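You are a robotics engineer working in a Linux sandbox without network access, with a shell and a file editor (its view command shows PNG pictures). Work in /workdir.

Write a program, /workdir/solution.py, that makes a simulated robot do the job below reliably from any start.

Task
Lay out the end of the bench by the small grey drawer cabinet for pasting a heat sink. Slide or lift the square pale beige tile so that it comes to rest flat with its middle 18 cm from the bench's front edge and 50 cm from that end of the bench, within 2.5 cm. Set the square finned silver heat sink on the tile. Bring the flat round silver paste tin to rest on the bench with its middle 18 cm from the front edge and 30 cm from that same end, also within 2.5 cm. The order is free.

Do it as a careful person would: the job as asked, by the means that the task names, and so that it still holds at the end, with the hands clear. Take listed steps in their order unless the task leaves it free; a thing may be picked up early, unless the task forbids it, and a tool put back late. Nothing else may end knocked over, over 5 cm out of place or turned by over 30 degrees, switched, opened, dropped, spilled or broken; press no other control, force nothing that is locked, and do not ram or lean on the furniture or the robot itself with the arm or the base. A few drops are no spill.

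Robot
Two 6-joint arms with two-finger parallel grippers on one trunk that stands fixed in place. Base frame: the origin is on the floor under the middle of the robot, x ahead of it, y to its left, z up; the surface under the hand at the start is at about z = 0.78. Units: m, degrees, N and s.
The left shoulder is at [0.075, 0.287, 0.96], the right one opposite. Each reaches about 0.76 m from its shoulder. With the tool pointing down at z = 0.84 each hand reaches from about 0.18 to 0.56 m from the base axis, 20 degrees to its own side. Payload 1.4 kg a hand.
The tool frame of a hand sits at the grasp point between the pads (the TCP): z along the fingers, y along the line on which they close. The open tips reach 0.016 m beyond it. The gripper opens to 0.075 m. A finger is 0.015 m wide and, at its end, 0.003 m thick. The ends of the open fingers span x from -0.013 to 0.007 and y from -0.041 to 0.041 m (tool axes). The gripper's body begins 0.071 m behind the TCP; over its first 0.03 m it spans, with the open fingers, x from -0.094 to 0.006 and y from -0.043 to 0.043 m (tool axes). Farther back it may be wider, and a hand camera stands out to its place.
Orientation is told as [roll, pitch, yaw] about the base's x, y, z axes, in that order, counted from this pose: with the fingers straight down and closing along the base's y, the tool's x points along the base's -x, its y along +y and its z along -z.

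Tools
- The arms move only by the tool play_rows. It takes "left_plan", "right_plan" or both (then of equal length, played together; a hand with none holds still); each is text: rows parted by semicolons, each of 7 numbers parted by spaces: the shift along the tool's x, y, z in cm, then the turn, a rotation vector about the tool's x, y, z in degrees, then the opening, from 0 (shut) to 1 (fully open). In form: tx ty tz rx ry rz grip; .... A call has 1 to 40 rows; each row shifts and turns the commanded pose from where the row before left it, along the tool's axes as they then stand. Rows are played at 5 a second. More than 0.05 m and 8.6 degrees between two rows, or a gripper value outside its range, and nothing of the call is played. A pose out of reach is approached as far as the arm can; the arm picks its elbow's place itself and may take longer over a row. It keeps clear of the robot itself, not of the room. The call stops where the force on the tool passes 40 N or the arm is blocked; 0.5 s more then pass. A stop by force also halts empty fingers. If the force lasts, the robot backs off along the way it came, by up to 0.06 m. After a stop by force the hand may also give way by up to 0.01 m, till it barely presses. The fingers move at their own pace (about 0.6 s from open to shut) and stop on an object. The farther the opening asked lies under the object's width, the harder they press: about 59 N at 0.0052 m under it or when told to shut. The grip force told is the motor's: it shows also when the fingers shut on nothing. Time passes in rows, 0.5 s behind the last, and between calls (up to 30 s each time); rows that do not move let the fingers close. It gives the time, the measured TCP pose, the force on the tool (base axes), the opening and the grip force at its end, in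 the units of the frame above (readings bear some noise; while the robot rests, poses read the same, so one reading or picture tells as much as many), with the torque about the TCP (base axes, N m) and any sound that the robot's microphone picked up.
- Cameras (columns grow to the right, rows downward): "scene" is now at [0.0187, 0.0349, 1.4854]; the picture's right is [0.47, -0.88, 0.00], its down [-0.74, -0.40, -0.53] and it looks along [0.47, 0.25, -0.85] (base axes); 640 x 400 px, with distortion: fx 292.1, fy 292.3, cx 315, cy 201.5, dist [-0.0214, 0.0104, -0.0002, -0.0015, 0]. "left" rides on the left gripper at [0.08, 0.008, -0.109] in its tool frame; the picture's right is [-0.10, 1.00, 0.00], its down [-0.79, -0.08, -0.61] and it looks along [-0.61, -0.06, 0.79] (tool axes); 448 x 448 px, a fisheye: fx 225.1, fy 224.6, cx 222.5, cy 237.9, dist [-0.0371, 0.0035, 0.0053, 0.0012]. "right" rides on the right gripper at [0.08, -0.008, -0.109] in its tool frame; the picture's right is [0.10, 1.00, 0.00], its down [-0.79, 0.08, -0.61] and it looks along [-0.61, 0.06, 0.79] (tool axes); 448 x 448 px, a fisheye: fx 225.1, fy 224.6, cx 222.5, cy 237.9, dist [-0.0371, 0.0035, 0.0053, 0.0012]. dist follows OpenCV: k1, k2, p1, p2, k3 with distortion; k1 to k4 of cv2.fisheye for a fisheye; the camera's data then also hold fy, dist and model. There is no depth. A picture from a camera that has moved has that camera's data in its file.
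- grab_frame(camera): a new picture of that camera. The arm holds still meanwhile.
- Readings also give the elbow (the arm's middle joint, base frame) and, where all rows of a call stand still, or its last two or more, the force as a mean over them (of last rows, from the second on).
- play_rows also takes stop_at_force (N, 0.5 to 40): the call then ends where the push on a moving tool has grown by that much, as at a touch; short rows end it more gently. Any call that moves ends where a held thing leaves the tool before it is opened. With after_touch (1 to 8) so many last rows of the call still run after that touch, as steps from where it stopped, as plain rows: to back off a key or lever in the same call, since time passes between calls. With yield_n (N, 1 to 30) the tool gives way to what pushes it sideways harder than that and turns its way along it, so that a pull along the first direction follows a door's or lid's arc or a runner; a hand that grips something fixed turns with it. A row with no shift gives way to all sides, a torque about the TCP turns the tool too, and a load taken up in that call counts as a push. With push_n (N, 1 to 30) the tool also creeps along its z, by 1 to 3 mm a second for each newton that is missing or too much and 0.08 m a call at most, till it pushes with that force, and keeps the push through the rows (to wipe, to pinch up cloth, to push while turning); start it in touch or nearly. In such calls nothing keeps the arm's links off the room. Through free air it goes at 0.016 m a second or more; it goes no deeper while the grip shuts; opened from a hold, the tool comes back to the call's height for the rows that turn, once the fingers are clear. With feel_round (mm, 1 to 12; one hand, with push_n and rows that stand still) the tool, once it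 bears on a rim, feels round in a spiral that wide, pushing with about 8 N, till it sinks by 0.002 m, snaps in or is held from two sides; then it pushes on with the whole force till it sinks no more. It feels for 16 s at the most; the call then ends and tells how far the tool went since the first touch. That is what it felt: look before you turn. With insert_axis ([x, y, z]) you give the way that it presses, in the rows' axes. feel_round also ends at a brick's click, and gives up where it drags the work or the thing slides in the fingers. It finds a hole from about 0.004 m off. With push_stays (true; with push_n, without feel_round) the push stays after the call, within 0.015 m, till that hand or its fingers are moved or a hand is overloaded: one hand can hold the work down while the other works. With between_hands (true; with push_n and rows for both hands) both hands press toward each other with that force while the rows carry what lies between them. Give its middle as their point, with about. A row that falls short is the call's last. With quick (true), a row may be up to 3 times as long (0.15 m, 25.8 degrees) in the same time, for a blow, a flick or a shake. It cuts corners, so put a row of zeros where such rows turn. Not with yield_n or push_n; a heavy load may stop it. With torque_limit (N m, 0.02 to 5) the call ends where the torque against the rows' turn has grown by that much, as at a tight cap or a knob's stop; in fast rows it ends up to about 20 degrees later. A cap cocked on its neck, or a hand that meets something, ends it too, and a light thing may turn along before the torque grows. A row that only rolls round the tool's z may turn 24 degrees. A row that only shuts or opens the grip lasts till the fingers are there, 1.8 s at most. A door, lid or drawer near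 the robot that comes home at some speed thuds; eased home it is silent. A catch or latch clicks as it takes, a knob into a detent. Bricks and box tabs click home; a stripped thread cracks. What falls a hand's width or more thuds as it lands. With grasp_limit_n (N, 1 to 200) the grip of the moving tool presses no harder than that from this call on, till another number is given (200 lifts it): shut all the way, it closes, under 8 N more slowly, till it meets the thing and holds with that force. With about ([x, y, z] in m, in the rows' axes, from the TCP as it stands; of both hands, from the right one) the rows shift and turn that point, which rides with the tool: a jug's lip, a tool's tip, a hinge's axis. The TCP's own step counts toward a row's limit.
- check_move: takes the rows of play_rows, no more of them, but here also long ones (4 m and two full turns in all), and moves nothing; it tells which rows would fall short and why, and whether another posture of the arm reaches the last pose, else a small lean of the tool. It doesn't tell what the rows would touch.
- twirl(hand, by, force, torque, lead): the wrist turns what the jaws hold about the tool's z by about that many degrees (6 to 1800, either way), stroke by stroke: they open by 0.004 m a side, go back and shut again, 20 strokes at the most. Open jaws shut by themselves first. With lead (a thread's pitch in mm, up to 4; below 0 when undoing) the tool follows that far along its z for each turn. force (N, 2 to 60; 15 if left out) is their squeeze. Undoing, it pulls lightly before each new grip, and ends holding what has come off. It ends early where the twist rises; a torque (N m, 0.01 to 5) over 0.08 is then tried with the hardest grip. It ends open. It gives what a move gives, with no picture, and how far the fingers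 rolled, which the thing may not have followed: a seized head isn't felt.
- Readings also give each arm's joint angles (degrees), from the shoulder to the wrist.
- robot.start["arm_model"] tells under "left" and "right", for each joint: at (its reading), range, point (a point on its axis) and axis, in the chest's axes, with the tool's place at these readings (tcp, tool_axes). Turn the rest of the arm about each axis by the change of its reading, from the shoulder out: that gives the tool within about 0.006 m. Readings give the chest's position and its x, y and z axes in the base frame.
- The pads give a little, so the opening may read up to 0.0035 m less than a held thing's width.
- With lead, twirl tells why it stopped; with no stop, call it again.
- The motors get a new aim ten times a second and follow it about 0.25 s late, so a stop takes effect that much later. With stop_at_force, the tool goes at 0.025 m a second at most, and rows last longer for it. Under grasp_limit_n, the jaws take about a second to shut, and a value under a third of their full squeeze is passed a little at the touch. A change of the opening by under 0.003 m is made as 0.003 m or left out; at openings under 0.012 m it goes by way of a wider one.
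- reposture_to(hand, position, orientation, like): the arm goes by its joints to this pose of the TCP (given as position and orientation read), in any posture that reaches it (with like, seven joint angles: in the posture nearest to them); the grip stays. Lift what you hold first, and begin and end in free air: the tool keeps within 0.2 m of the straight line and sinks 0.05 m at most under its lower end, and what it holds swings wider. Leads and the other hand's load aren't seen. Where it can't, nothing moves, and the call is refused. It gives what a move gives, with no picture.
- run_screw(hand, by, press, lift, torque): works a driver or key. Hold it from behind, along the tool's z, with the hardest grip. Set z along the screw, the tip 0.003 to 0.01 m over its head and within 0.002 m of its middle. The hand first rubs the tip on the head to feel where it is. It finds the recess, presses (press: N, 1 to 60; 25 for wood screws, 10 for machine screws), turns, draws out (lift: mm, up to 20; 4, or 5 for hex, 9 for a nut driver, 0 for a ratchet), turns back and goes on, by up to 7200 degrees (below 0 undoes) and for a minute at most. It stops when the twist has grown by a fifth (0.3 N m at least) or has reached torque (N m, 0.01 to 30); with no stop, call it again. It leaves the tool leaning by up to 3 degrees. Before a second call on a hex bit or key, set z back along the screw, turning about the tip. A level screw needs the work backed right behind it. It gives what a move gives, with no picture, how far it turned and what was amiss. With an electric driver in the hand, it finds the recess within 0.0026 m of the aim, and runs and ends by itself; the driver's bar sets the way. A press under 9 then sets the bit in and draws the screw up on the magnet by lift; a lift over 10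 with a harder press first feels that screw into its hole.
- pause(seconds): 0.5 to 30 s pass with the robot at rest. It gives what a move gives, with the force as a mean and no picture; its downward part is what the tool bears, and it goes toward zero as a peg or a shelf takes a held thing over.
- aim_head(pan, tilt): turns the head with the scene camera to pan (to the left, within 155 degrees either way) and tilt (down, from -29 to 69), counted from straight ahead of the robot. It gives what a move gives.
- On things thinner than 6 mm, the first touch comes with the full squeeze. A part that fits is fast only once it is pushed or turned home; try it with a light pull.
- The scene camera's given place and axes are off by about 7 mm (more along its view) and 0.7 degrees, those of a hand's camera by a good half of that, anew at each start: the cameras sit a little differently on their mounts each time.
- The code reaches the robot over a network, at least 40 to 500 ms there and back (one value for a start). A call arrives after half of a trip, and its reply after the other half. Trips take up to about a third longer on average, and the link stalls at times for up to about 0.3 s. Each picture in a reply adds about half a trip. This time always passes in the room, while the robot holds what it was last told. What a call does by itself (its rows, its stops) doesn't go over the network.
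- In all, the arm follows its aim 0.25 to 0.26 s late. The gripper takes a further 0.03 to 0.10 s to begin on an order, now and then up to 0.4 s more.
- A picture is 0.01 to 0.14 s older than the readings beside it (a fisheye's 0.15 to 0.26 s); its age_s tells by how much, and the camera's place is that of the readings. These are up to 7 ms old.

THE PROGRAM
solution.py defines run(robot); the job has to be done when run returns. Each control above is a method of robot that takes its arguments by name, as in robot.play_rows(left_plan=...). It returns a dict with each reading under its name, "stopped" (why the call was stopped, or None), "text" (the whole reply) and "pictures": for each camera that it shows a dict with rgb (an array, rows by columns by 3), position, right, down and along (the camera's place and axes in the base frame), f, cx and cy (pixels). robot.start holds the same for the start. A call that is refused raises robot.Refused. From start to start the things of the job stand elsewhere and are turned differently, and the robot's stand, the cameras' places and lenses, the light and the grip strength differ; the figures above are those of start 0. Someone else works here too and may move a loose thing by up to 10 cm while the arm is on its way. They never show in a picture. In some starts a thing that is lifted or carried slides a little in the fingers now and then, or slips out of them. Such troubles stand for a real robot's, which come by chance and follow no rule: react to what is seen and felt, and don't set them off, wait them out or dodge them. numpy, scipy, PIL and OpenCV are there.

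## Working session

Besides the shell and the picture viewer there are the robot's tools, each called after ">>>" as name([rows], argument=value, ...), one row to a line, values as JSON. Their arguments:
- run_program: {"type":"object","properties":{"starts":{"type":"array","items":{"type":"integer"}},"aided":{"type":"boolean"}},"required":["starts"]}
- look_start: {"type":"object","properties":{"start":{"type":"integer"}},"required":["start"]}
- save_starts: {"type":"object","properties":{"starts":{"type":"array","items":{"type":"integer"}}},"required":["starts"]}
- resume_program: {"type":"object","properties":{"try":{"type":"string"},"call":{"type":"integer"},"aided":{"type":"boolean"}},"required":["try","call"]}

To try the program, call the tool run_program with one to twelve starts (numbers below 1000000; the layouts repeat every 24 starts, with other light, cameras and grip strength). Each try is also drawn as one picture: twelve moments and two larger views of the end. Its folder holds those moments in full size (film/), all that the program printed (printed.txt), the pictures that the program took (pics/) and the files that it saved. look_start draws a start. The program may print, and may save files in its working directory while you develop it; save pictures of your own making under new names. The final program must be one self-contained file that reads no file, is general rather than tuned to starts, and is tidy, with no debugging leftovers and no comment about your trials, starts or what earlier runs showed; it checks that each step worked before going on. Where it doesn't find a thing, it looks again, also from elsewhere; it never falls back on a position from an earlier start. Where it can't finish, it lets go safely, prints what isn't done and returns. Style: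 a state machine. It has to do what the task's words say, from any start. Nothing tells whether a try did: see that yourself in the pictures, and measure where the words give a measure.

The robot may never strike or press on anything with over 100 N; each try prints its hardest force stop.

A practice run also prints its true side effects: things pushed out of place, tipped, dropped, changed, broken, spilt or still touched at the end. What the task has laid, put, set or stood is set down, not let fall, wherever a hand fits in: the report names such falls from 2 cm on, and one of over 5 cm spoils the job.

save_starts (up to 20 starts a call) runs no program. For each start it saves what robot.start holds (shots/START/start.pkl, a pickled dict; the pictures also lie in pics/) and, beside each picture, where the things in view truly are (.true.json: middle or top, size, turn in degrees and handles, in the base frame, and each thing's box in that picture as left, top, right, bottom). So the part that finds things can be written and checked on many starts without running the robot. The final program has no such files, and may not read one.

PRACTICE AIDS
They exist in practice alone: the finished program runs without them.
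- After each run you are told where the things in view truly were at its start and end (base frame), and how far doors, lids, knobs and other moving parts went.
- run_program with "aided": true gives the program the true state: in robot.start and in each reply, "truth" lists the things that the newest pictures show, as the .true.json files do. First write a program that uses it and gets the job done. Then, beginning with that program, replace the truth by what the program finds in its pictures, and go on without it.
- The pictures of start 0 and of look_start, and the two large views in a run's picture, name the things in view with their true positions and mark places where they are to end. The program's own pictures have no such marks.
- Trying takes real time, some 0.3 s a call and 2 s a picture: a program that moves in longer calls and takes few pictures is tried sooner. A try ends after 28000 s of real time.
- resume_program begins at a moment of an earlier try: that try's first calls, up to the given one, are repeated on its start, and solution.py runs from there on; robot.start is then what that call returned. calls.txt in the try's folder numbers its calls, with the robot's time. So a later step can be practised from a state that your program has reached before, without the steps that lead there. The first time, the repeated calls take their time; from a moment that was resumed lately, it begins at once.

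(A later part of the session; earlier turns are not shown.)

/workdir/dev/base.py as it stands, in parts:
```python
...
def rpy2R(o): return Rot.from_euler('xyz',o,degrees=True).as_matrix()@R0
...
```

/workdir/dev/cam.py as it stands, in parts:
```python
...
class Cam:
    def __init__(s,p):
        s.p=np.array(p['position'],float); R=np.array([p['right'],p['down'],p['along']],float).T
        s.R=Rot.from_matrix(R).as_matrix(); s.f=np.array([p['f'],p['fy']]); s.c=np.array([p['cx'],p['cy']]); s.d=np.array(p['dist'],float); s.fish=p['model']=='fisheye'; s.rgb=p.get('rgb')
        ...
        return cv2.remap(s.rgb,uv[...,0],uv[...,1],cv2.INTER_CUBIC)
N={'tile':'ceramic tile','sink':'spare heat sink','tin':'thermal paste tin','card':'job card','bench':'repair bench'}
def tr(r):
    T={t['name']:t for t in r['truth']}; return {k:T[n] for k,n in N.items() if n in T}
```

View /workdir/v/a.png

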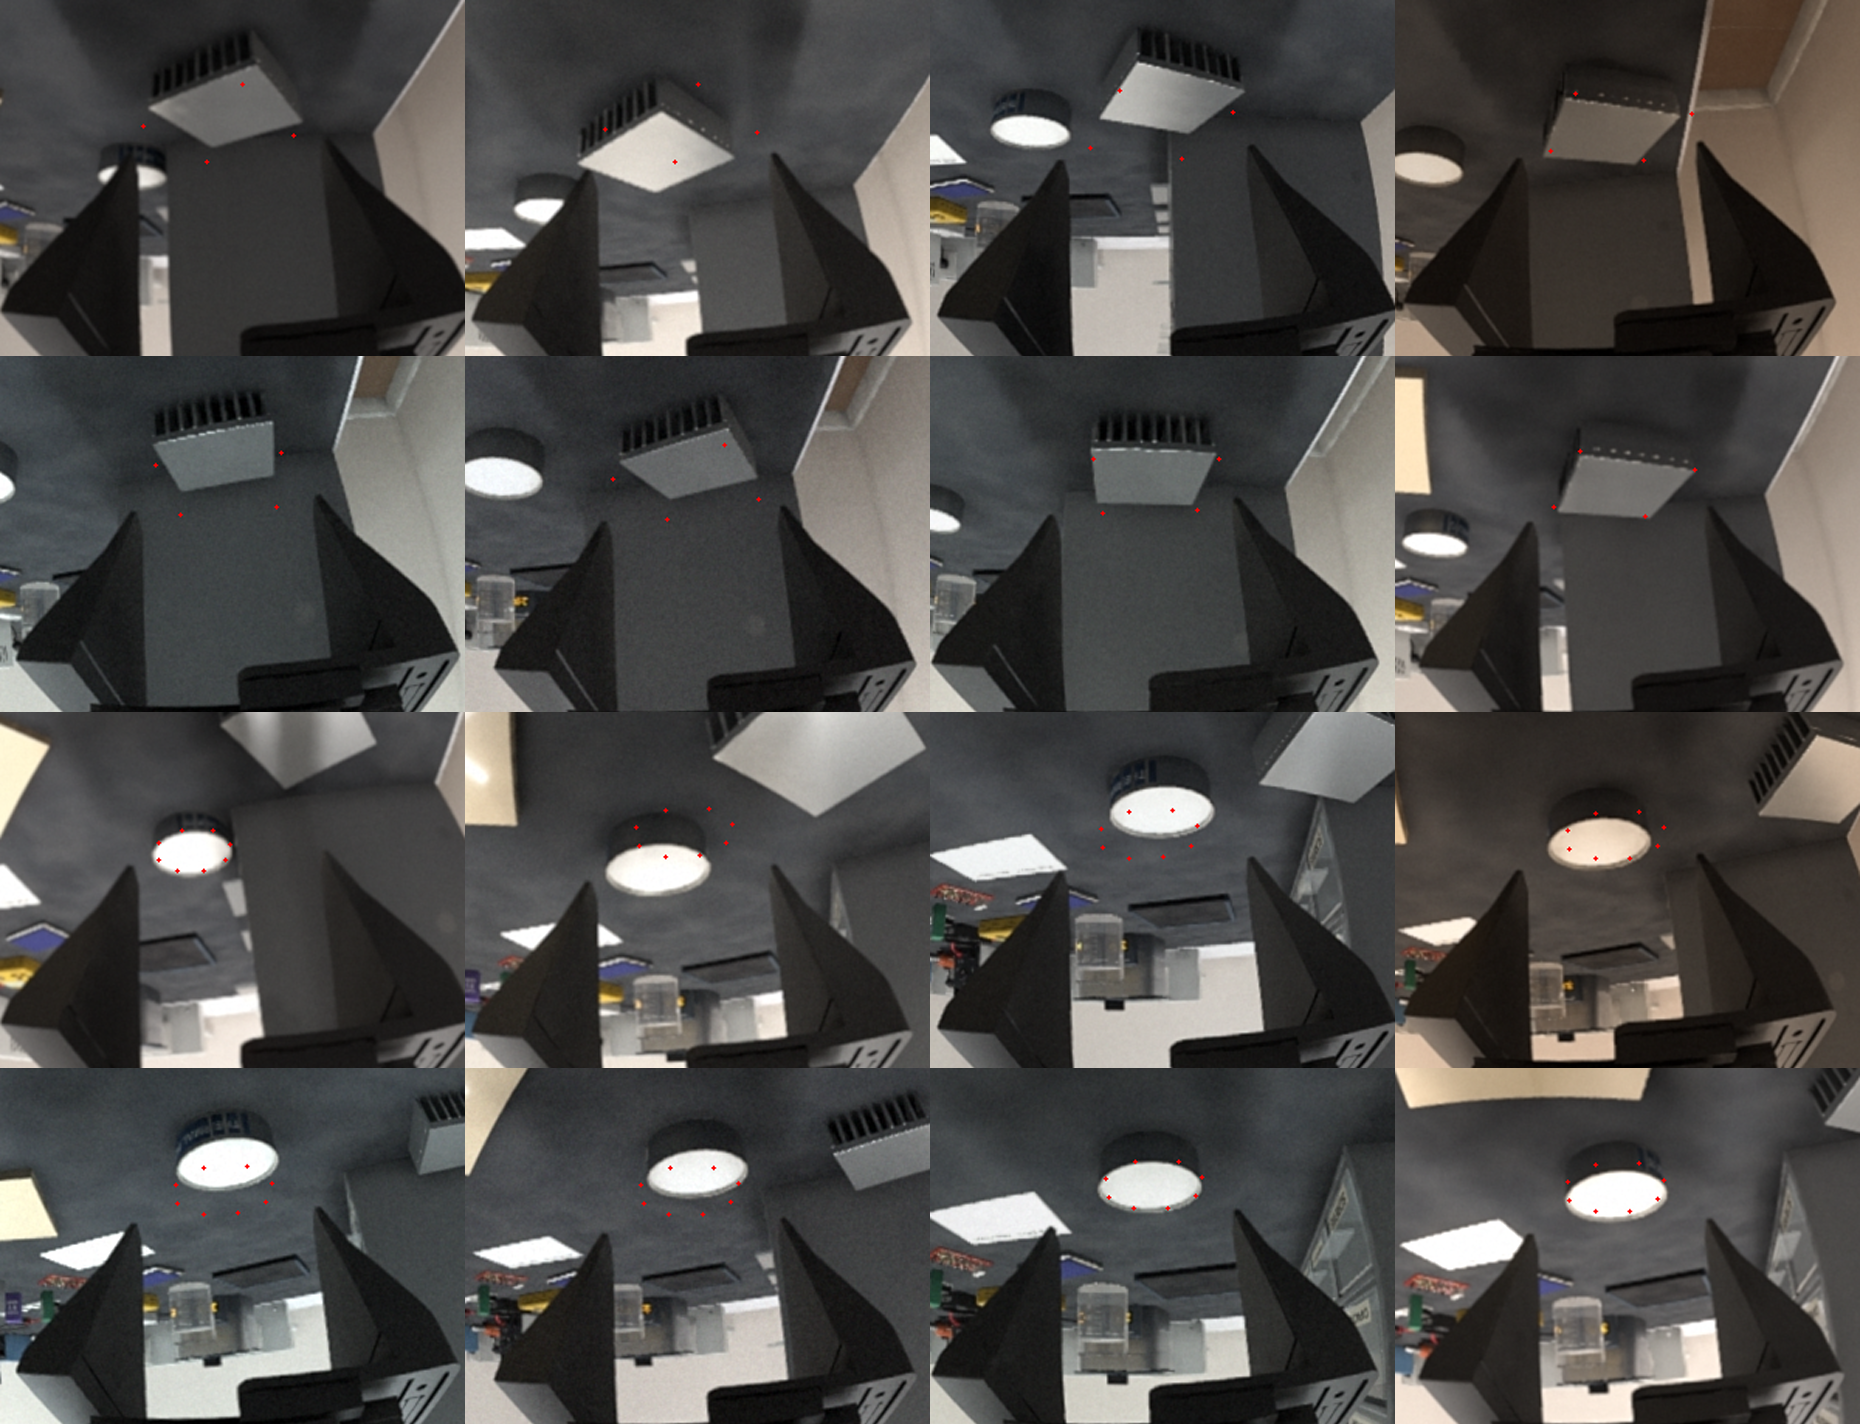

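```bash
cd /workdir; mkdir -p src; cat > src/10_head.py <<'E'
"""Lay out the end of the bench for pasting a heat sink.

A state machine surveys the bench with the head camera, picks the next step (push the tile, carry the
heat sink, carry the tin), does it under the eye of a hand camera, and surveys again until all is in place.
"""
import itertools
from dataclasses import dataclass, field, replace

import cv2
import numpy as np
from scipy import ndimage
from scipy.spatial.transform import Rotation

BENCH_Z = 0.78
UP = np.array([0.0, 0.0, 1.0])
HANDS = ("left", "right")


# ---------------------------------------------------------------- geometry

def turn(rotvec):
    return Rotation.from_rotvec(rotvec).as_matrix()


def rotvec(matrix):
    return Rotation.from_matrix(matrix).as_rotvec()


def heading(angle):
    return np.array([np.cos(angle), np.sin(angle)])


def bearing(vector):
    return float(np.arctan2(vector[1], vector[0]))


def wrap(angle, period=2 * np.pi):
    return (angle + period / 2) % period - period / 2


def at_height(xy, z):
    xy = np.asarray(xy, float)
    return np.concatenate([xy, np.broadcast_to(z, xy.shape[:-1])[..., None]], axis=-1)


def length(vector):
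    return np.linalg.norm(vector, axis=-1)


@dataclass(frozen=True)
class Shape:
    name: str
    width: float
    height: float
    is_round: bool

    @property
    def radius(self):
        return self.width / 2 * (1 if self.is_round else np.sqrt(2))


TILE = Shape("tile", 0.100, 0.008, False)
SINK = Shape("heat sink", 0.060, 0.023, False)
TIN = Shape("paste tin", 0.055, 0.018, True)


@dataclass
class Thing:
    """A thing that lies flat: its middle, its turn and the height of what it rests on."""
    shape: Shape
    xy: np.ndarray
    yaw: float = 0.0
    foot: float = BENCH_Z
    match: float = 0.0

    @property
    def top(self):
        return self.foot + self.shape.height

    def outline(self, count=48):
        """Points along the outline in the plane, and their outward normals."""
        half = self.shape.width / 2
        if self.shape.is_round:
            normals = heading(np.arange(count) * 2 * np.pi / count).T
            return self.xy + half * normals, normals
        per_side = count // 4
        angles = np.repeat(self.yaw + np.arange(4) * np.pi / 2, per_side)
        along = np.tile(np.linspace(-0.85, 0.85, per_side), 4)[:, None]
        normals = heading(angles).T
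        return self.xy + half * (normals + along * heading(angles + np.pi / 2).T), normals

    def gap(self, xy):
        """Signed distance of points in the plane from the outline."""
        offset = np.asarray(xy)[..., :2] - self.xy
        if self.shape.is_round:
            return length(offset) - self.shape.width / 2
        local = np.abs(offset @ np.array([heading(self.yaw), heading(self.yaw + np.pi / 2)]).T)
        local -= self.shape.width / 2
        return length(np.maximum(local, 0)) + np.minimum(local.max(axis=-1), 0)
E
cat > src/20_view.py <<'E'


# ---------------------------------------------------------------- pictures

class View:
    """A picture with the model of the camera that took it."""

    def __init__(self, picture):
        self.rgb = np.asarray(picture["rgb"], np.float32)
        self.grey = cv2.GaussianBlur(self.rgb.mean(axis=2), (0, 0), 0.6)
        self.position = np.array(picture["position"], float)
        axes = np.array([picture["right"], picture["down"], picture["along"]], float).T
        self.axes = Rotation.from_matrix(axes).as_matrix()
        self.focal = np.array([picture["f"], picture.get("fy", picture["f"])])
        self.centre = np.array([picture["cx"], picture["cy"]])
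        self.dist = np.array(picture.get("dist", np.zeros(5)), float)
        self.fisheye = picture.get("model") == "fisheye"
        self.usable = np.ones(self.grey.shape, np.float32)

    def project(self, points):
        local = (np.asarray(points) - self.position) @ self.axes
        if self.fisheye:
            radius = np.hypot(local[..., 0], local[..., 1]) + 1e-12
            angle = np.arctan2(radius, local[..., 2])
            bent = angle * np.polyval([*self.dist[3::-1], 1], angle ** 2)
            return local[..., :2] * (bent / radius)[..., None] * self.focal + self.centre
        depth = np.maximum(local[..., 2], 1e-3)
        x, y = local[..., 0] / depth, local[..., 1] / depth
        k1, k2, p1, p2, k3 = self.dist
        r2 = np.minimum(x * x + y * y, 4.0)
        scale = np.polyval([k3, k2, k1, 1], r2)
        bent = [x * scale + 2 * p1 * x * y + p2 * (r2 + 2 * x * x), y * scale + p1 * (r2 + 2 * y * y) + 2 * p2 * x * y]
        return np.stack(bent, axis=-1) * self.focal + self.centre

    def sample(self, pixels, image=None):
        image = self.grey if image is None else image
        return ndimage.map_coordinates(image, [pixels[..., 1], pixels[..., 0]], order=1, cval=0.0)

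    def sees(self, pixels):
        return self.sample(pixels, self.usable) > 0.99

    def edges(self, points, outside, reach):
        """Look across expected edges (bright at points, dark toward outside), up to reach pixels each way.

        Gives the pixel where each edge was found, its normal in the picture and its strength (0 to 1).
        """
        pixels = self.project(points)
        along = self.project(points + outside[:, 1] * 1e-3) - pixels
        normals = along[:, ::-1] * [1, -1] / (length(along)[:, None] + 1e-12)
        outward = self.project(points + outside[:, 0] * 1e-3) - pixels
        normals *= np.sign((normals * outward).sum(axis=1))[:, None]
        steps = np.arange(-reach - 1, reach + 1.01, 0.5)
        track = pixels[:, None] + steps[:, None] * normals[:, None]
        profile = self.sample(track)
        drop = profile[:, :-4] - profile[:, 4:]
        steps = steps[2:-2]
        best = np.argmax((drop * np.exp(-0.5 * (steps / (1.2 * reach)) ** 2))[:, 1:-1], axis=1) + 1
        rows = np.arange(len(points))
        before, peak, after = drop[rows, best - 1], drop[rows, best], drop[rows, best + 1]
        fine = np.clip(0.5 * (after - before) / np.maximum(2 * peak - before - after, 1e-6), -1, 1)
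        found = pixels + (steps[best] + 0.5 * fine)[:, None] * normals
        seen = self.sees(track[rows, best]) & self.sees(track[rows, best + 4]) & self.sees(pixels)
        strength = np.clip(peak / (0.2 * profile[rows, best + 4] + 6), 0, 1)
        return found, normals, np.where(seen, strength, np.nan)


def rim(xy, normals, z):
    """Edge points at height z, each with the way to its dark side and the way along it."""
    ways = np.stack([at_height(normals, 0.0), at_height(normals[:, ::-1] * [-1, 1], 0.0)], axis=1)
    return at_height(xy, z), ways


def fit_edges(view, model, spread, reaches):
    """Adjust the parameters of model (from zero, within about spread) till its edges lie on those in view.

    Gives the parameters, the share of the visible edge that was met, and the share that is visible.
    """
    spread = np.asarray(spread, float)
    params = np.zeros(len(spread))
    for reach in reaches:
        found, normals, strength = view.edges(*model(params), reach)
        strength = np.nan_to_num(strength)

        def misses(p):
            return ((view.project(model(p)[0]) - found) * normals).sum(axis=1)

        miss = misses(params)
        slope = np.stack([(misses(params + 0.01 * step) - miss) / 0.01 for step in np.diag(spread)], axis=1)
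        change = np.zeros(len(spread))
        for softness in (reach, reach / 2, reach / 4):
            weight = strength ** 2 / (1 + ((miss + slope @ change) / softness) ** 2)
            change = -np.linalg.solve(slope.T @ (weight[:, None] * slope) + np.eye(len(spread)),
                                      slope.T @ (weight * miss) + params / spread)
        params = params + change * spread
    points, outside = model(params)
    found, _, strength = view.edges(points, outside, 3)
    seen = ~np.isnan(strength)
    met = strength * np.exp(-0.5 * (length(found - view.project(points)) / 0.9) ** 4)
    return params, float(met[seen].mean()) if seen.any() else 0.0, float(seen.mean())


class Plan:
    """A grid over the bench; rows run along the base's x, columns along its y."""

    def __init__(self, low, high, cell):
        self.low, self.cell = np.array(low, float), cell
        axes = [np.arange(a, b, cell) for a, b in zip(low, high)]
        self.xy = np.stack(np.meshgrid(*axes, indexing="ij"), axis=-1)

    def index(self, xy):
        index = np.round((np.asarray(xy)[..., :2] - self.low) / self.cell).astype(int)
        return tuple(np.clip(index[..., k], 0, self.xy.shape[k] - 1) for k in (0, 1))


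def guesses(view, shape, plan, foot, allowed=None, count=4):
    """The places on the plan where the picture looks most like the bright top of the shape."""
    pixels = view.project(at_height(plan.xy, foot + shape.height))
    flat = cv2.GaussianBlur(np.log(view.sample(pixels) + 20), (0, 0), 1.0)
    slope = np.stack(np.gradient(flat), axis=-1)
    slope *= ndimage.binary_erosion(view.sees(pixels), iterations=2)[..., None] / (length(slope)[..., None] + 0.04)
    half = int(shape.radius / plan.cell) + 2
    yaws = [0.0] if shape.is_round else np.radians(np.arange(0, 90, 6))
    scores = np.zeros((len(yaws), *flat.shape), np.float32)
    for score, yaw in zip(scores, yaws):
        xy, normals = Thing(shape, np.zeros(2), yaw).outline(96)
        kernel = np.zeros((2 * half + 1, 2 * half + 1, 2), np.float32)
        np.add.at(kernel, tuple((np.round(xy / plan.cell).astype(int) + half).T), -normals / len(xy))
        for k in (0, 1):
            score += cv2.filter2D(slope[..., k], -1, kernel[..., k], borderType=cv2.BORDER_CONSTANT)
    best = scores.max(axis=0) * (1 if allowed is None else allowed)
    things = []
    for _ in range(count):
        cell = np.unravel_index(np.argmax(best), best.shape)
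        if best[cell] < 0.2:
            break
        things.append(Thing(shape, plan.xy[cell], yaws[np.argmax(scores[:, cell[0], cell[1]])], foot, best[cell]))
        best[length(plan.xy - plan.xy[cell]) < 0.012] = 0
    return things


def settle(view, guess):
    """Fit a guess to the head camera's picture; match tells how well shape and size agree."""
    def placed(p):
        return replace(guess, xy=guess.xy + p[:2], yaw=guess.yaw + p[2])

    def model(p):
        thing = placed(p)
        xy, normals = thing.outline()
        return rim(xy + p[3] * normals, normals, thing.top)

    params, met, seen = fit_edges(view, model, (0.01, 0.01, 0.2, 0.0004), (3, 2, 2))
    return replace(placed(params), match=met * seen)
E
cat > src/30_bench.py <<'E'


# ---------------------------------------------------------------- the bench

@dataclass
class Bench:
    """The front corner of the bench at the cabinet's end, and the ways into and along the bench from there."""
    corner: np.ndarray
    inward: np.ndarray
    along: np.ndarray
    cabinet: tuple = (np.inf, 0.0)

    def place(self, from_front, from_end):
        return (self.corner + np.multiply.outer(from_front, self.inward) + np.multiply.outer(from_end, self.along))

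    def measure(self, xy):
        """Distances of points from the front edge and from the end."""
        offset = np.asarray(xy)[..., :2] - self.corner
        return offset @ self.inward, offset @ self.along


def trim_strength(view, xy, inward):
    """How clearly the thin bright trim of the dark bench top runs through these points (0 to 1)."""
    def grey(shift):
        return view.sample(view.project(at_height(xy + shift * inward, BENCH_Z)))

    trim, mat, beyond = grey(0.0), np.maximum(grey(0.008), grey(0.016)), grey(-0.008)
    return np.clip(np.minimum(trim - mat, 2 * (trim - beyond)) / (0.6 * mat + 20), 0, 1)


def find_trim(view, origin, inward_angle, angles, offsets, span):
    """The best straight run of trim, as a point on it and its inward normal; None if there is none."""
    best = (0.0, None, None)
    for angle in inward_angle + angles:
        inward, along = heading(angle), heading(angle - np.pi / 2)
        xy = origin + offsets[:, None, None] * inward + span[:, None] * along
        score = trim_strength(view, xy, inward).mean(axis=1)
        if score.max() > best[0]:
            best = (score.max(), xy[np.argmax(score)], inward)
    score, xy, inward = best
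    if score < 0.3:
        return None
    shifts = np.linspace(-0.008, 0.008, 33)
    profile = view.sample(view.project(at_height(xy[:, None] + shifts[:, None] * inward, BENCH_Z)))
    weight = np.maximum(profile - (0.6 * profile.max(axis=1) + 0.4 * profile.min(axis=1))[:, None], 1e-6)
    xy = xy + (weight @ shifts / weight.sum(axis=1))[:, None] * inward
    xy = xy[trim_strength(view, xy, inward) > 0.3]
    if len(xy) < 12:
        return None
    line = cv2.fitLine((xy * 1000).astype(np.float32), cv2.DIST_HUBER, 1.0, 0.01, 0.001).ravel().astype(float)
    normal = np.array([-line[1], line[0]])
    return line[2:] / 1000, normal * np.sign(normal @ inward)


def find_bench(view):
    front = find_trim(view, np.zeros(2), 0.0, np.radians(np.arange(-20, 20.1, 0.5)),
                      np.arange(0.14, 0.50, 0.002), np.linspace(-0.22, 0.35, 90))
    if front is None:
        return None
    on_front, inward = front
    along = heading(bearing(inward) - np.pi / 2)
    end = find_trim(view, on_front, bearing(along), np.radians(np.arange(-4, 4.1, 0.5)),
                    np.arange(-0.75, -0.15, 0.002), -np.linspace(0.01, 0.28, 70))
    if end is None:
        return None
    on_end, end_normal = end
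    corner = np.linalg.solve([inward, end_normal], [inward @ on_front, end_normal @ on_end])
    return Bench(corner, inward, along)
E
cat > dev/lib.py <<'E'
import sys,glob,pickle
sys.path.insert(0,'/workdir/dev')
from cam import tr,Cam
exec(compile(''.join(open(f).read() for f in sorted(glob.glob('/workdir/src/*.py'))),'sol','exec'))
np.set_printoptions(precision=1,suppress=True,linewidth=200)
E
cat > dev/t1.py <<'E'
from lib import *
import time
for s in range(24,32):
    st,log=pickle.load(open(f'/workdir/runs/007_start{s}/log.pkl','rb'))
    for r in [r for t,r in log if t=='scene'][:3]:
        t0=time.time()
        v=View(r['pictures']['scene']); T=tr(r); fx=T['bench']['centre'][0]-0.644; ey=T['bench']['centre'][1]+1.37
        b=find_bench(v)
        if b is None: print(s,'no bench'); continue
        plan=Plan(b.corner+[-0.05,-0.8],b.corner+[0.45,0.05],0.002)
        out=f"{s} corner {(b.corner-[fx,ey])*1e3} yaw {np.degrees(bearing(b.inward)):.1f}"
        for k,sh in (('tile',TILE),('sink',SINK),('tin',TIN)):
            c=sorted((settle(v,g) for g in guesses(v,sh,plan,BENCH_Z)),key=lambda t:-t.match)
            t=c[0]; tc=np.array(T[k]['centre'][:2])
            others=[x.match for x in c if length(x.xy-t.xy)>0.01]
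            out+=f" | {k} {t.match:.2f}/{max(others,default=0):.2f} abs {(t.xy-tc)*1e3} rel {(np.array(b.measure(t.xy))-[tc[0]-fx,ey-tc[1]])*1e3}"
            if k!='tin': out+=f" {wrap(np.degrees(t.yaw)-T[k]['yaw'],90):.1f}"
        print(out,f'{time.time()-t0:.1f}s')
E
cd dev; python3 t1.py
```

```text
24 corner [ 7.6 -9.8] yaw -0.3 | tile 1.00/0.61 abs [ 5.4 -7.8] rel [-0.4 -3.1] -0.3 | sink 1.00/0.50 abs [ 6.2 -7.7] rel [-0.8 -3.4] -0.2 | tin 1.00/0.71 abs [ 8.1 -8.1] rel [ 1.7 -3.5] 1.0s
24 corner [10.2 -7. ] yaw -0.4 | tile 1.00/0.55 abs [ 8.  -6.1] rel [-0.  -2.3] -0.3 | sink 1.00/0.50 abs [ 9.1 -5.5] rel [-0.3 -3.1] 0.2 | tin 1.00/0.28 abs [11.4 -6.5] rel [ 2.5 -2.8] 0.8s
24 corner [  3.8 -11.3] yaw -0.2 | tile 1.00/0.61 abs [ 1.8 -8.5] rel [-0.8 -3.6] -0.3 | sink 1.00/0.50 abs [ 1.7 -9.1] rel [-1.7 -3.1] -0.2 | tin 1.00/0.68 abs [ 3.6 -9.3] rel [ 0.6 -3.3] 0.8s
25 corner [13.8 -8.5] yaw -0.4 | tile 1.00/0.60 abs [ 9.7 -4.1] rel [-2.1 -5. ] -0.2 | sink 1.00/0.52 abs [10.1 -5.3] rel [-2.6 -4.3] -0.2 | tin 1.00/0.45 abs [11.1 -5. ] rel [-1. -5.] 0.8s
25 corner [13.8 -1.8] yaw -0.4 | tile 1.00/0.55 abs [9.7 1.9] rel [-2.  -4.3] -0.1 | sink 1.00/0.63 abs [10.2  0.9] rel [-2.5 -3.8] -0.0 | tin 1.00/0.28 abs [10.9  1. ] rel [-1.2 -4.3] 0.8s
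25 corner [ 10.5 -14.1] yaw -0.3 | tile 1.00/0.60 abs [ 6.6 -9.5] rel [-2.1 -5.2] -0.2 | sink 1.00/0.58 abs [  6.8 -11. ] rel [-2.8 -4.1] -0.2 | tin 1.00/0.30 abs [  7.6 -10.4] rel [-1.4 -5. ] 0.8s
26 corner [-3.5 12.3] yaw 0.6 | tile 0.99/0.46 abs [-0.4 11.4] rel [-0.   2.1] 0.7 | sink 1.00/0.51 abs [ 0.3 15.4] rel [ 2.1 -0.6] 0.4 | tin 0.99/0.32 abs [ 3.5 14.7] rel [4.4 0.5] 0.8s
26 corner [-5.   8.7] yaw 0.6 | tile 1.00/0.46 abs [-1.9  7.9] rel [-0.2  2. ] 0.7 | sink 1.00/0.51 abs [-1.7 11.7] rel [ 1.6 -0.3] 0.4 | tin 0.99/0.39 abs [ 1.3 10.9] rel [3.5 0.9] 0.9s
26 corner [-0.9 15.6] yaw 0.6 | tile 0.99/0.51 abs [ 2.8 14.1] rel [0.4 2.7] 0.7 | sink 0.99/0.53 abs [ 3.8 18.4] rel [ 3.  -0.2] 0.4 | tin 0.99/0.42 abs [ 7.  17.5] rel [5.2 1.1] 0.8s
27 corner [ -9.6 -10.7] yaw 0.6 | tile 1.00/0.51 abs [ -6.7 -10.7] rel [-0.4  1. ] 1.1 | sink 1.00/0.53 abs [-8.6 -7. ] rel [ 0.4 -1.4] 1.1 | tin 0.99/0.45 abs [-5.4 -7.9] rel [ 2.2 -0.4] 0.9s
27 corner [ -0.1 -14.8] yaw 0.7 | tile 0.99/0.51 abs [  3.6 -15.7] rel [0.1 2. ] 1.1 | sink 0.99/0.58 abs [  2.2 -10.8] rel [ 1.6 -1.5] 1.0 | tin 0.99/0.38 abs [  5.9 -12.1] rel [ 3.8 -0. ] 0.8s
27 corner [-15.1  -1.6] yaw 0.6 | tile 1.00/0.42 abs [-12.7  -2. ] rel [-0.5  1.4] 1.1 | sink 0.98/0.61 abs [-14.9   1.4] rel [-0.4 -1. ] 0.1 | tin 1.00/0.47 abs [-12.1   0.4] rel [1.2 0.2] 0.8s
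28 corner [7.2 6.1] yaw 0.1 | tile 1.00/0.54 abs [7.2 8.6] rel [-0.8 -2.2] -0.2 | sink 1.00/0.54 abs [ 7.5 10.4] rel [ 0.1 -3.9] -0.3 | tin 1.00/0.44 abs [9.  9.8] rel [ 1.3 -3.3] 0.8s
28 corner [3.8 8.4] yaw 0.0 | tile 1.00/0.54 abs [ 2.4 11.2] rel [-1.6 -2.6] -0.3 | sink 1.00/0.65 abs [ 3.1 12.1] rel [-0.7 -3.5] -0.3 | tin 1.00/0.34 abs [ 4.1 11.6] rel [ 0.2 -3. ] 0.8s
28 corner [8.4 1.7] yaw 0.2 | tile 1.00/0.55 abs [9.7 4.7] rel [-0.2 -2.3] -0.2 | sink 1.00/0.65 abs [9.  6.7] rel [ 0.3 -3.9] -0.0 | tin 1.00/0.36 abs [10.6  5.9] rel [ 1.3 -3.3] 0.8s
29 corner [-4.7  1.3] yaw 0.6 | tile 1.00/0.50 abs [-2.4  3.5] rel [-0.9 -1. ] 0.4 | sink 1.00/0.55 abs [-4.2  6.4] rel [-0.3 -2.3] -0.2 | tin 1.00/0.46 abs [-1.2  5.9] rel [ 1.3 -1.9] 0.8s
29 corner [-2.8 -0.7] yaw 0.7 | tile 1.00/0.42 abs [-0.3  1.4] rel [-0.8 -0.8] 0.4 | sink 1.00/0.60 abs [-1.9  4.6] rel [ 0.1 -2.4] 0.1 | tin 1.00/0.44 abs [0.8 3.7] rel [ 1.4 -1.7] 0.8s
29 corner [-5.4  4.3] yaw 0.6 | tile 1.00/0.51 abs [-3.1  6.3] rel [-0.9 -0.8] 0.3 | sink 1.00/0.64 abs [-5.   8.9] rel [-0.4 -1.8] -0.1 | tin 1.00/0.33 abs [-2.6  8.4] rel [ 0.7 -1.4] 0.9s
30 corner [11.5 -4.9] yaw 0.2 | tile 1.00/0.57 abs [11.4 -2.7] rel [-1.1 -2. ] 0.3 | sink 1.00/0.54 abs [12.2 -0.4] rel [ 0.5 -3.6] 0.6 | tin 1.00/0.52 abs [15.9 -1.3] rel [ 3.6 -2.6] 0.8s
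30 corner [12.1  0.8] yaw 0.1 | tile 1.00/0.56 abs [11.6  1.8] rel [-1.1 -0.9] 0.2 | sink 1.00/0.63 abs [13.7  4.8] rel [ 1.4 -3.4] 0.6 | tin 1.00/0.46 abs [16.6  2.9] rel [ 4.  -1.5] 0.9s
30 corner [  8.  -10.1] yaw 0.3 | tile 1.00/0.59 abs [ 8.6 -6.7] rel [-1.2 -3.1] 0.4 | sink 1.00/0.62 abs [ 7.6 -5.5] rel [-0.9 -3.3] 0.5 | tin 1.00/0.33 abs [11.3 -5.6] rel [ 1.9 -3. ] 0.8s
31 corner [9.5 5.4] yaw 0.1 | tile 1.00/0.52 abs [10.8  5.9] rel [ 0.6 -0.1] -0.0 | sink 1.00/0.50 abs [11.6  8. ] rel [ 1.8 -2. ] 0.6 | tin 1.00/0.36 abs [14.4  6.4] rel [ 4.2 -0.2] 0.8s
31 corner [7.5 7.3] yaw 0.1 | tile 1.00/0.51 abs [8.7 7.3] rel [0.7 0.3] 0.0 | sink 1.00/0.59 abs [9.6 9.4] rel [ 1.9 -1.6] 0.3 | tin 1.00/0.32 abs [12.   7.6] rel [3.9 0.3] 0.8s
31 corner [10.3  3. ] yaw 0.2 | tile 1.00/0.51 abs [11.9  3.4] rel [0.8 0.1] 0.1 | sink 1.00/0.52 abs [12.2  5.3] rel [ 1.5 -1.5] 0.0 | tin 1.00/0.33 abs [15.2  3.9] rel [4.  0.1] 0.9s
```

```bash
cd /workdir/dev; cat > t2.py <<'E'
from lib import *
from base import rpy2R
# per-start silhouette = darkest-stable image; show one with spec points
s=30
st,log=pickle.load(open(f'/workdir/runs/007_start{s}/log.pkl','rb'))
out=[]
for h,tags in (('left',('sink','tin')),('right',('tile',))):
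    ims=[r['pictures'][h]['rgb'].astype(float).mean(2) for t,r in log if t in tags]+[st['pictures'][h]['rgb'].astype(float).mean(2)]
    m=np.mean(ims,0)
    v=View(st['pictures'][h]); p=np.array(st[h+'_position']);R=rpy2R(st[h+'_orientation'])
    print(h,np.round(R.T@(v.position-p),4).tolist(),np.round(R.T@v.axes,3).T.tolist())
    im=np.clip(np.log(m+5)*110-300,0,255).astype(np.uint8)
    Z=3
    im=cv2.cvtColor(cv2.resize(im[180:400,70:380],None,fx=Z,fy=Z,interpolation=cv2.INTER_CUBIC),cv2.COLOR_GRAY2BGR)
    for P,col in (([0.007,0.041,0.016],(0,0,255)),([-0.013,0.0375,0.016],(0,255,0)),([0.007,0.0375,0.016],(255,0,0)),([0.006,0.043,-0.071],(0,255,255)),([-0.094,0.043,-0.071],(255,255,0))):
        for sg in (1,-1):
            u=v.project(p+R@(np.array(P)*[1,sg,1])); cv2.circle(im,tuple(np.round((u-[70,180]+0.5)*Z).astype(int)),2,col,-1)
    out.append(im)
cv2.imwrite('/workdir/v/a.png',np.hstack(out))
E
python3 t2.py
```

```text
left [0.0805, 0.0078, -0.1092] [[-0.098, 0.995, 0.001], [-0.787, -0.076, -0.612], [-0.609, -0.061, 0.791]]
right [0.0803, -0.008, -0.1096] [[0.098, 0.995, 0.001], [-0.788, 0.078, -0.611], [-0.608, 0.06, 0.792]]
```

View /workdir/v/a.png

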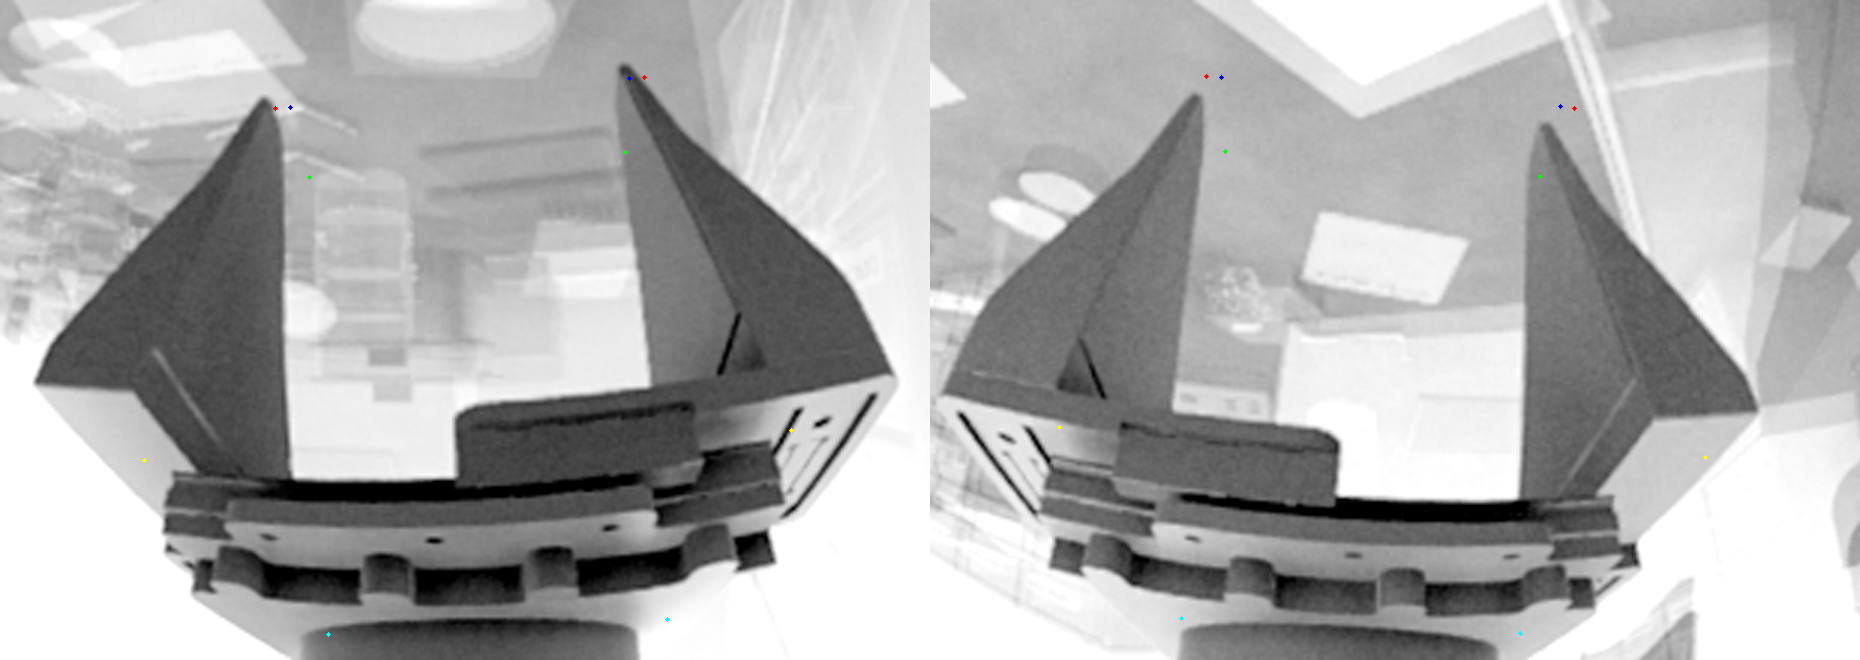

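```bash
cd /workdir/dev; cat > t3.py <<'E'
from lib import *
from base import rpy2R
from scipy.optimize import least_squares
def toolview(pic,state,h):
    v=View(pic); p=np.array(state[h+'_position']);R=rpy2R(state[h+'_orientation'])
    v.position=R.T@(v.position-p); v.axes=R.T@v.axes; return v
st,log=pickle.load(open(f'/workdir/runs/007_start30/log.pkl','rb'))
v=toolview(st['pictures']['left'],st,'left')
def px(P): return np.array(P,float)/3-0.5+[70,180]
tips=px([[265,99],[624,65]])
T=np.array([[0.005,-0.039,0.016],[0.005,0.039,0.016]])
t=least_squares(lambda t:(v.project(T-t)-tips).ravel(),np.zeros(3)).x
print('t',t*1e3)
c=Cam(dict(st['pictures']['left'])); c.p=v.position+t; c.R=v.axes
def back(P,axis,val):
    r=c.ray(px(P)); return c.p+r*((val-c.p[axis])/r[:,axis])[:,None]
np.set_printoptions(precision=1)
print('in-',back([[281,125],[286,300],[290,470]],1,-0.0375)*1e3)
print('in+',back([[617,88],[630,220],[650,380]],1,0.0375)*1e3)
print('out-',back([[205,180],[130,260],[75,318],[38,380]],0,0.005)*1e3)
print('out+',back([[690,140],[770,212],[850,285],[895,375]],0,0.005)*1e3)
E
python3 t3.py
```

```text
t [-5.9  3.   1.6]
in- [[ -3.2 -37.5  17.1]
 [-29.9 -37.5 -12. ]
 [-50.2 -37.5 -43.6]]
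in+ [[ -0.   37.5  15.6]
 [-20.6  37.5  -4. ]
 [-36.1  37.5 -34.4]]
out- [[  5.  -44.2 -12.8]
 [  5.  -52.6 -34. ]
 [  5.  -58.6 -47.4]
 [  5.  -60.6 -60.5]]
out+ [[  5.   45.5 -12.2]
 [  5.   53.6 -33.1]
 [  5.   61.  -50.5]
 [  5.   61.3 -67.3]]
```

```bash
cd /workdir/dev; cat > t4.py <<'E'
from lib import *
from base import rpy2R
from scipy.optimize import least_squares
def toolview(pic,state,h):
    v=View(pic); p=np.array(state[h+'_position']);R=rpy2R(state[h+'_orientation'])
    v.position=R.T@(v.position-p); v.axes=R.T@v.axes; return v
data=[]
for s in range(24):
    st=pickle.load(open(f'/workdir/shots/{s}/start.pkl','rb'))
    for h in HANDS: data.append((s,h,toolview(st['pictures'][h],st,h)))
for s in range(24,32):
    st,log=pickle.load(open(f'/workdir/runs/007_start{s}/log.pkl','rb'))
    for h in HANDS:
        data.append((s,h,toolview(st['pictures'][h],st,h)))
        for t,r in log:
            if h in r.get('pictures',{}): data.append((s,h,toolview(r['pictures'][h],r['state'],h)))
# symmetric model: inner edge x at given z ; outer edge y at given z
ZI=np.array([0.016,0.0,-0.03]); XI=np.array([-0.002,-0.019,-0.038])
ZO=np.array([0.016,-0.012,-0.034,-0.048]); YO=np.array([0.040,0.0448,0.053,0.0595])
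def model(XI,YO):
    P=[];W=[]
    for sg in (1,-1):
        for poly,out in ((np.c_[XI,np.full(3,0.0375),ZI],[1,0,0]),(np.c_[np.full(4,0.005),YO,ZO],[0,-1,0])):
            for a,b in zip(poly,poly[1:]):
                for f in np.linspace(0.1,0.9,7):
                    P.append((a+(b-a)*f)*[1,sg,1]); W.append([np.array(out)*[1,sg,1],(b-a)/length(b-a)*[1,sg,1]])
    return np.array(P),np.array(W,float)
def fit(v,P,W):
    v0=v; best=None
    L=np.log(v.grey+8)
    g=np.array(list(itertools.product(np.arange(-.012,.0121,.002),repeat=3)))
    pin=v.project(P+W[:,0]*0.0015*np.where(W[:,0,:1]!=0,3,1)-g[:,None]); pout=v.project(P-W[:,0]*0.0015*np.where(W[:,0,:1]!=0,3,1)-g[:,None])
    sc=np.tanh((v.sample(pout,L)-v.sample(pin,L))/0.25).mean(1)
    t0=g[np.argmax(sc)]
    m=lambda p:((P-t0-p[:3]-v.position)@turn(p[3:])+v.position,W)
    p,met,seen=fit_edges(v,m,[.004]*3+[.005]*3,(4,3,2,2))
    return t0+p[:3],p[3:],met,sc.max(),m(p)
for it in range(4):
    P,W=model(XI,YO); res=[fit(v,P,W) for s,h,v in data]
    E=[v.edges(*r[4],2) for (s,h,v),r in zip(data,res)]
    T=np.array([r[0] for r in res])
    first=[i for i,d in enumerate(data) if i==0 or d[:2]!=data[i-1][:2]]
    print('mean t',T[first].mean(0)*1e3,'sd',T[first].std(0)*1e3,'met',np.round(np.percentile([r[2] for r in res],[0,10,50]),2).tolist())
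    mean=T[first].mean(0)*[1,0,1]
    def f(q):
        P,W=model(q[:3],q[3:]); out=[]
        for (s,h,v),r,(found,n,stg) in zip(data,res,E):
            Q=(P-(r[0]-mean)-v.position)@turn(r[1])+v.position
            out.append(((v.project(Q)-found)*n).sum(1)*np.nan_to_num(stg))
        return np.concatenate(out)
    if it<3:
        q=least_squares(f,np.r_[XI,YO],loss='cauchy',x_scale=1e-3).x; XI,YO=q[:3],q[3:]; print(q*1e3)
for (s,h,v),r in zip(data,res):
    if s in (24,27,30): print(s,h,r[0]*1e3,np.degrees(r[1]),round(r[2],2),round(r[3],2))
E
python3 t4.py
```

```text
mean t [-1.7  0.3 -2.4] sd [3.7 2.9 4.2] met [0.79, 0.87, 0.94]
[ -4.  -18.8 -37.4  41.4  46.8  56.5  62.4]
mean t [0.3 0.3 0.1] sd [3.7 2.9 4.2] met [0.53, 0.85, 0.93]
[ -4.6 -18.7 -37.8  41.   46.6  56.1  61.7]
mean t [-0.1  0.3 -0. ] sd [3.7 2.9 4.2] met [0.77, 0.87, 0.94]
[ -4.6 -18.6 -37.7  41.1  46.7  56.2  61.8]
mean t [-0.   0.3  0. ] sd [3.7 2.9 4.2] met [0.57, 0.87, 0.94]
24 left [-9.1 -2.6  7.4] [ 0.3 -0.  -0.2] 0.94 0.9
24 left [-9.  -2.5  7.4] [ 0.4 -0.1 -0.2] 0.97 0.91
24 left [-9.4 -2.5  7.5] [ 0.4  0.  -0.2] 0.92 0.91
24 left [-8.9 -1.7  6.4] [ 0.2 -0.1 -0.1] 0.8 0.81
24 left [-5.2 -0.7  5. ] [-0.   0.2  0. ] 0.87 0.84
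24 right [2.3 0.9 6.9] [-0.3  0.1  0.1] 0.94 0.9
24 right [2.6 0.5 7.1] [-0.3  0.   0.1] 0.88 0.86
24 right [3.  0.8 6.8] [-0.3  0.   0.2] 0.93 0.84
27 left [-2.3  2.7 -1.4] [-0.1 -0.1  0.1] 0.89 0.83
27 left [-2.3  2.7 -1.5] [-0.  -0.1  0. ] 0.95 0.96
27 left [-2.2  2.8 -1.6] [-0.  -0.1  0. ] 0.94 0.94
27 left [-2.5  3.1 -1.5] [-0.1 -0.1  0.1] 0.85 0.77
27 left [-2.6  2.8 -1.4] [-0.1 -0.1  0. ] 0.84 0.81
27 right [-0.3 -2.6 -3.8] [ 0.1 -0.  -0. ] 0.98 0.95
27 right [-0.1 -2.7 -4. ] [ 0.1 -0.  -0. ] 0.93 0.88
27 right [ 0.  -2.8 -3.8] [ 0. -0. -0.] 0.92 0.88
30 left [-4.6  2.6  1.3] [-0.2 -0.1  0.1] 0.94 0.82
30 left [-5.1  2.5  1.8] [-0.2  0.   0.1] 0.92 0.9
30 left [-4.7  2.5  1.6] [-0.1 -0.1  0.1] 0.94 0.89
30 left [-4.5  2.8  1.1] [-0.1 -0.   0.1] 0.78 0.84
30 left [-4.9  2.8  1.7] [-0.1 -0.   0.1] 0.84 0.85
30 right [3.7 4.3 0.7] [ 0. -0. -0.] 0.99 0.93
30 right [4.1 3.9 0.8] [ 0.1 -0.  -0. ] 0.93 0.94
30 right [4.3 3.9 0.3] [ 0. -0. -0.] 0.97 0.95
```

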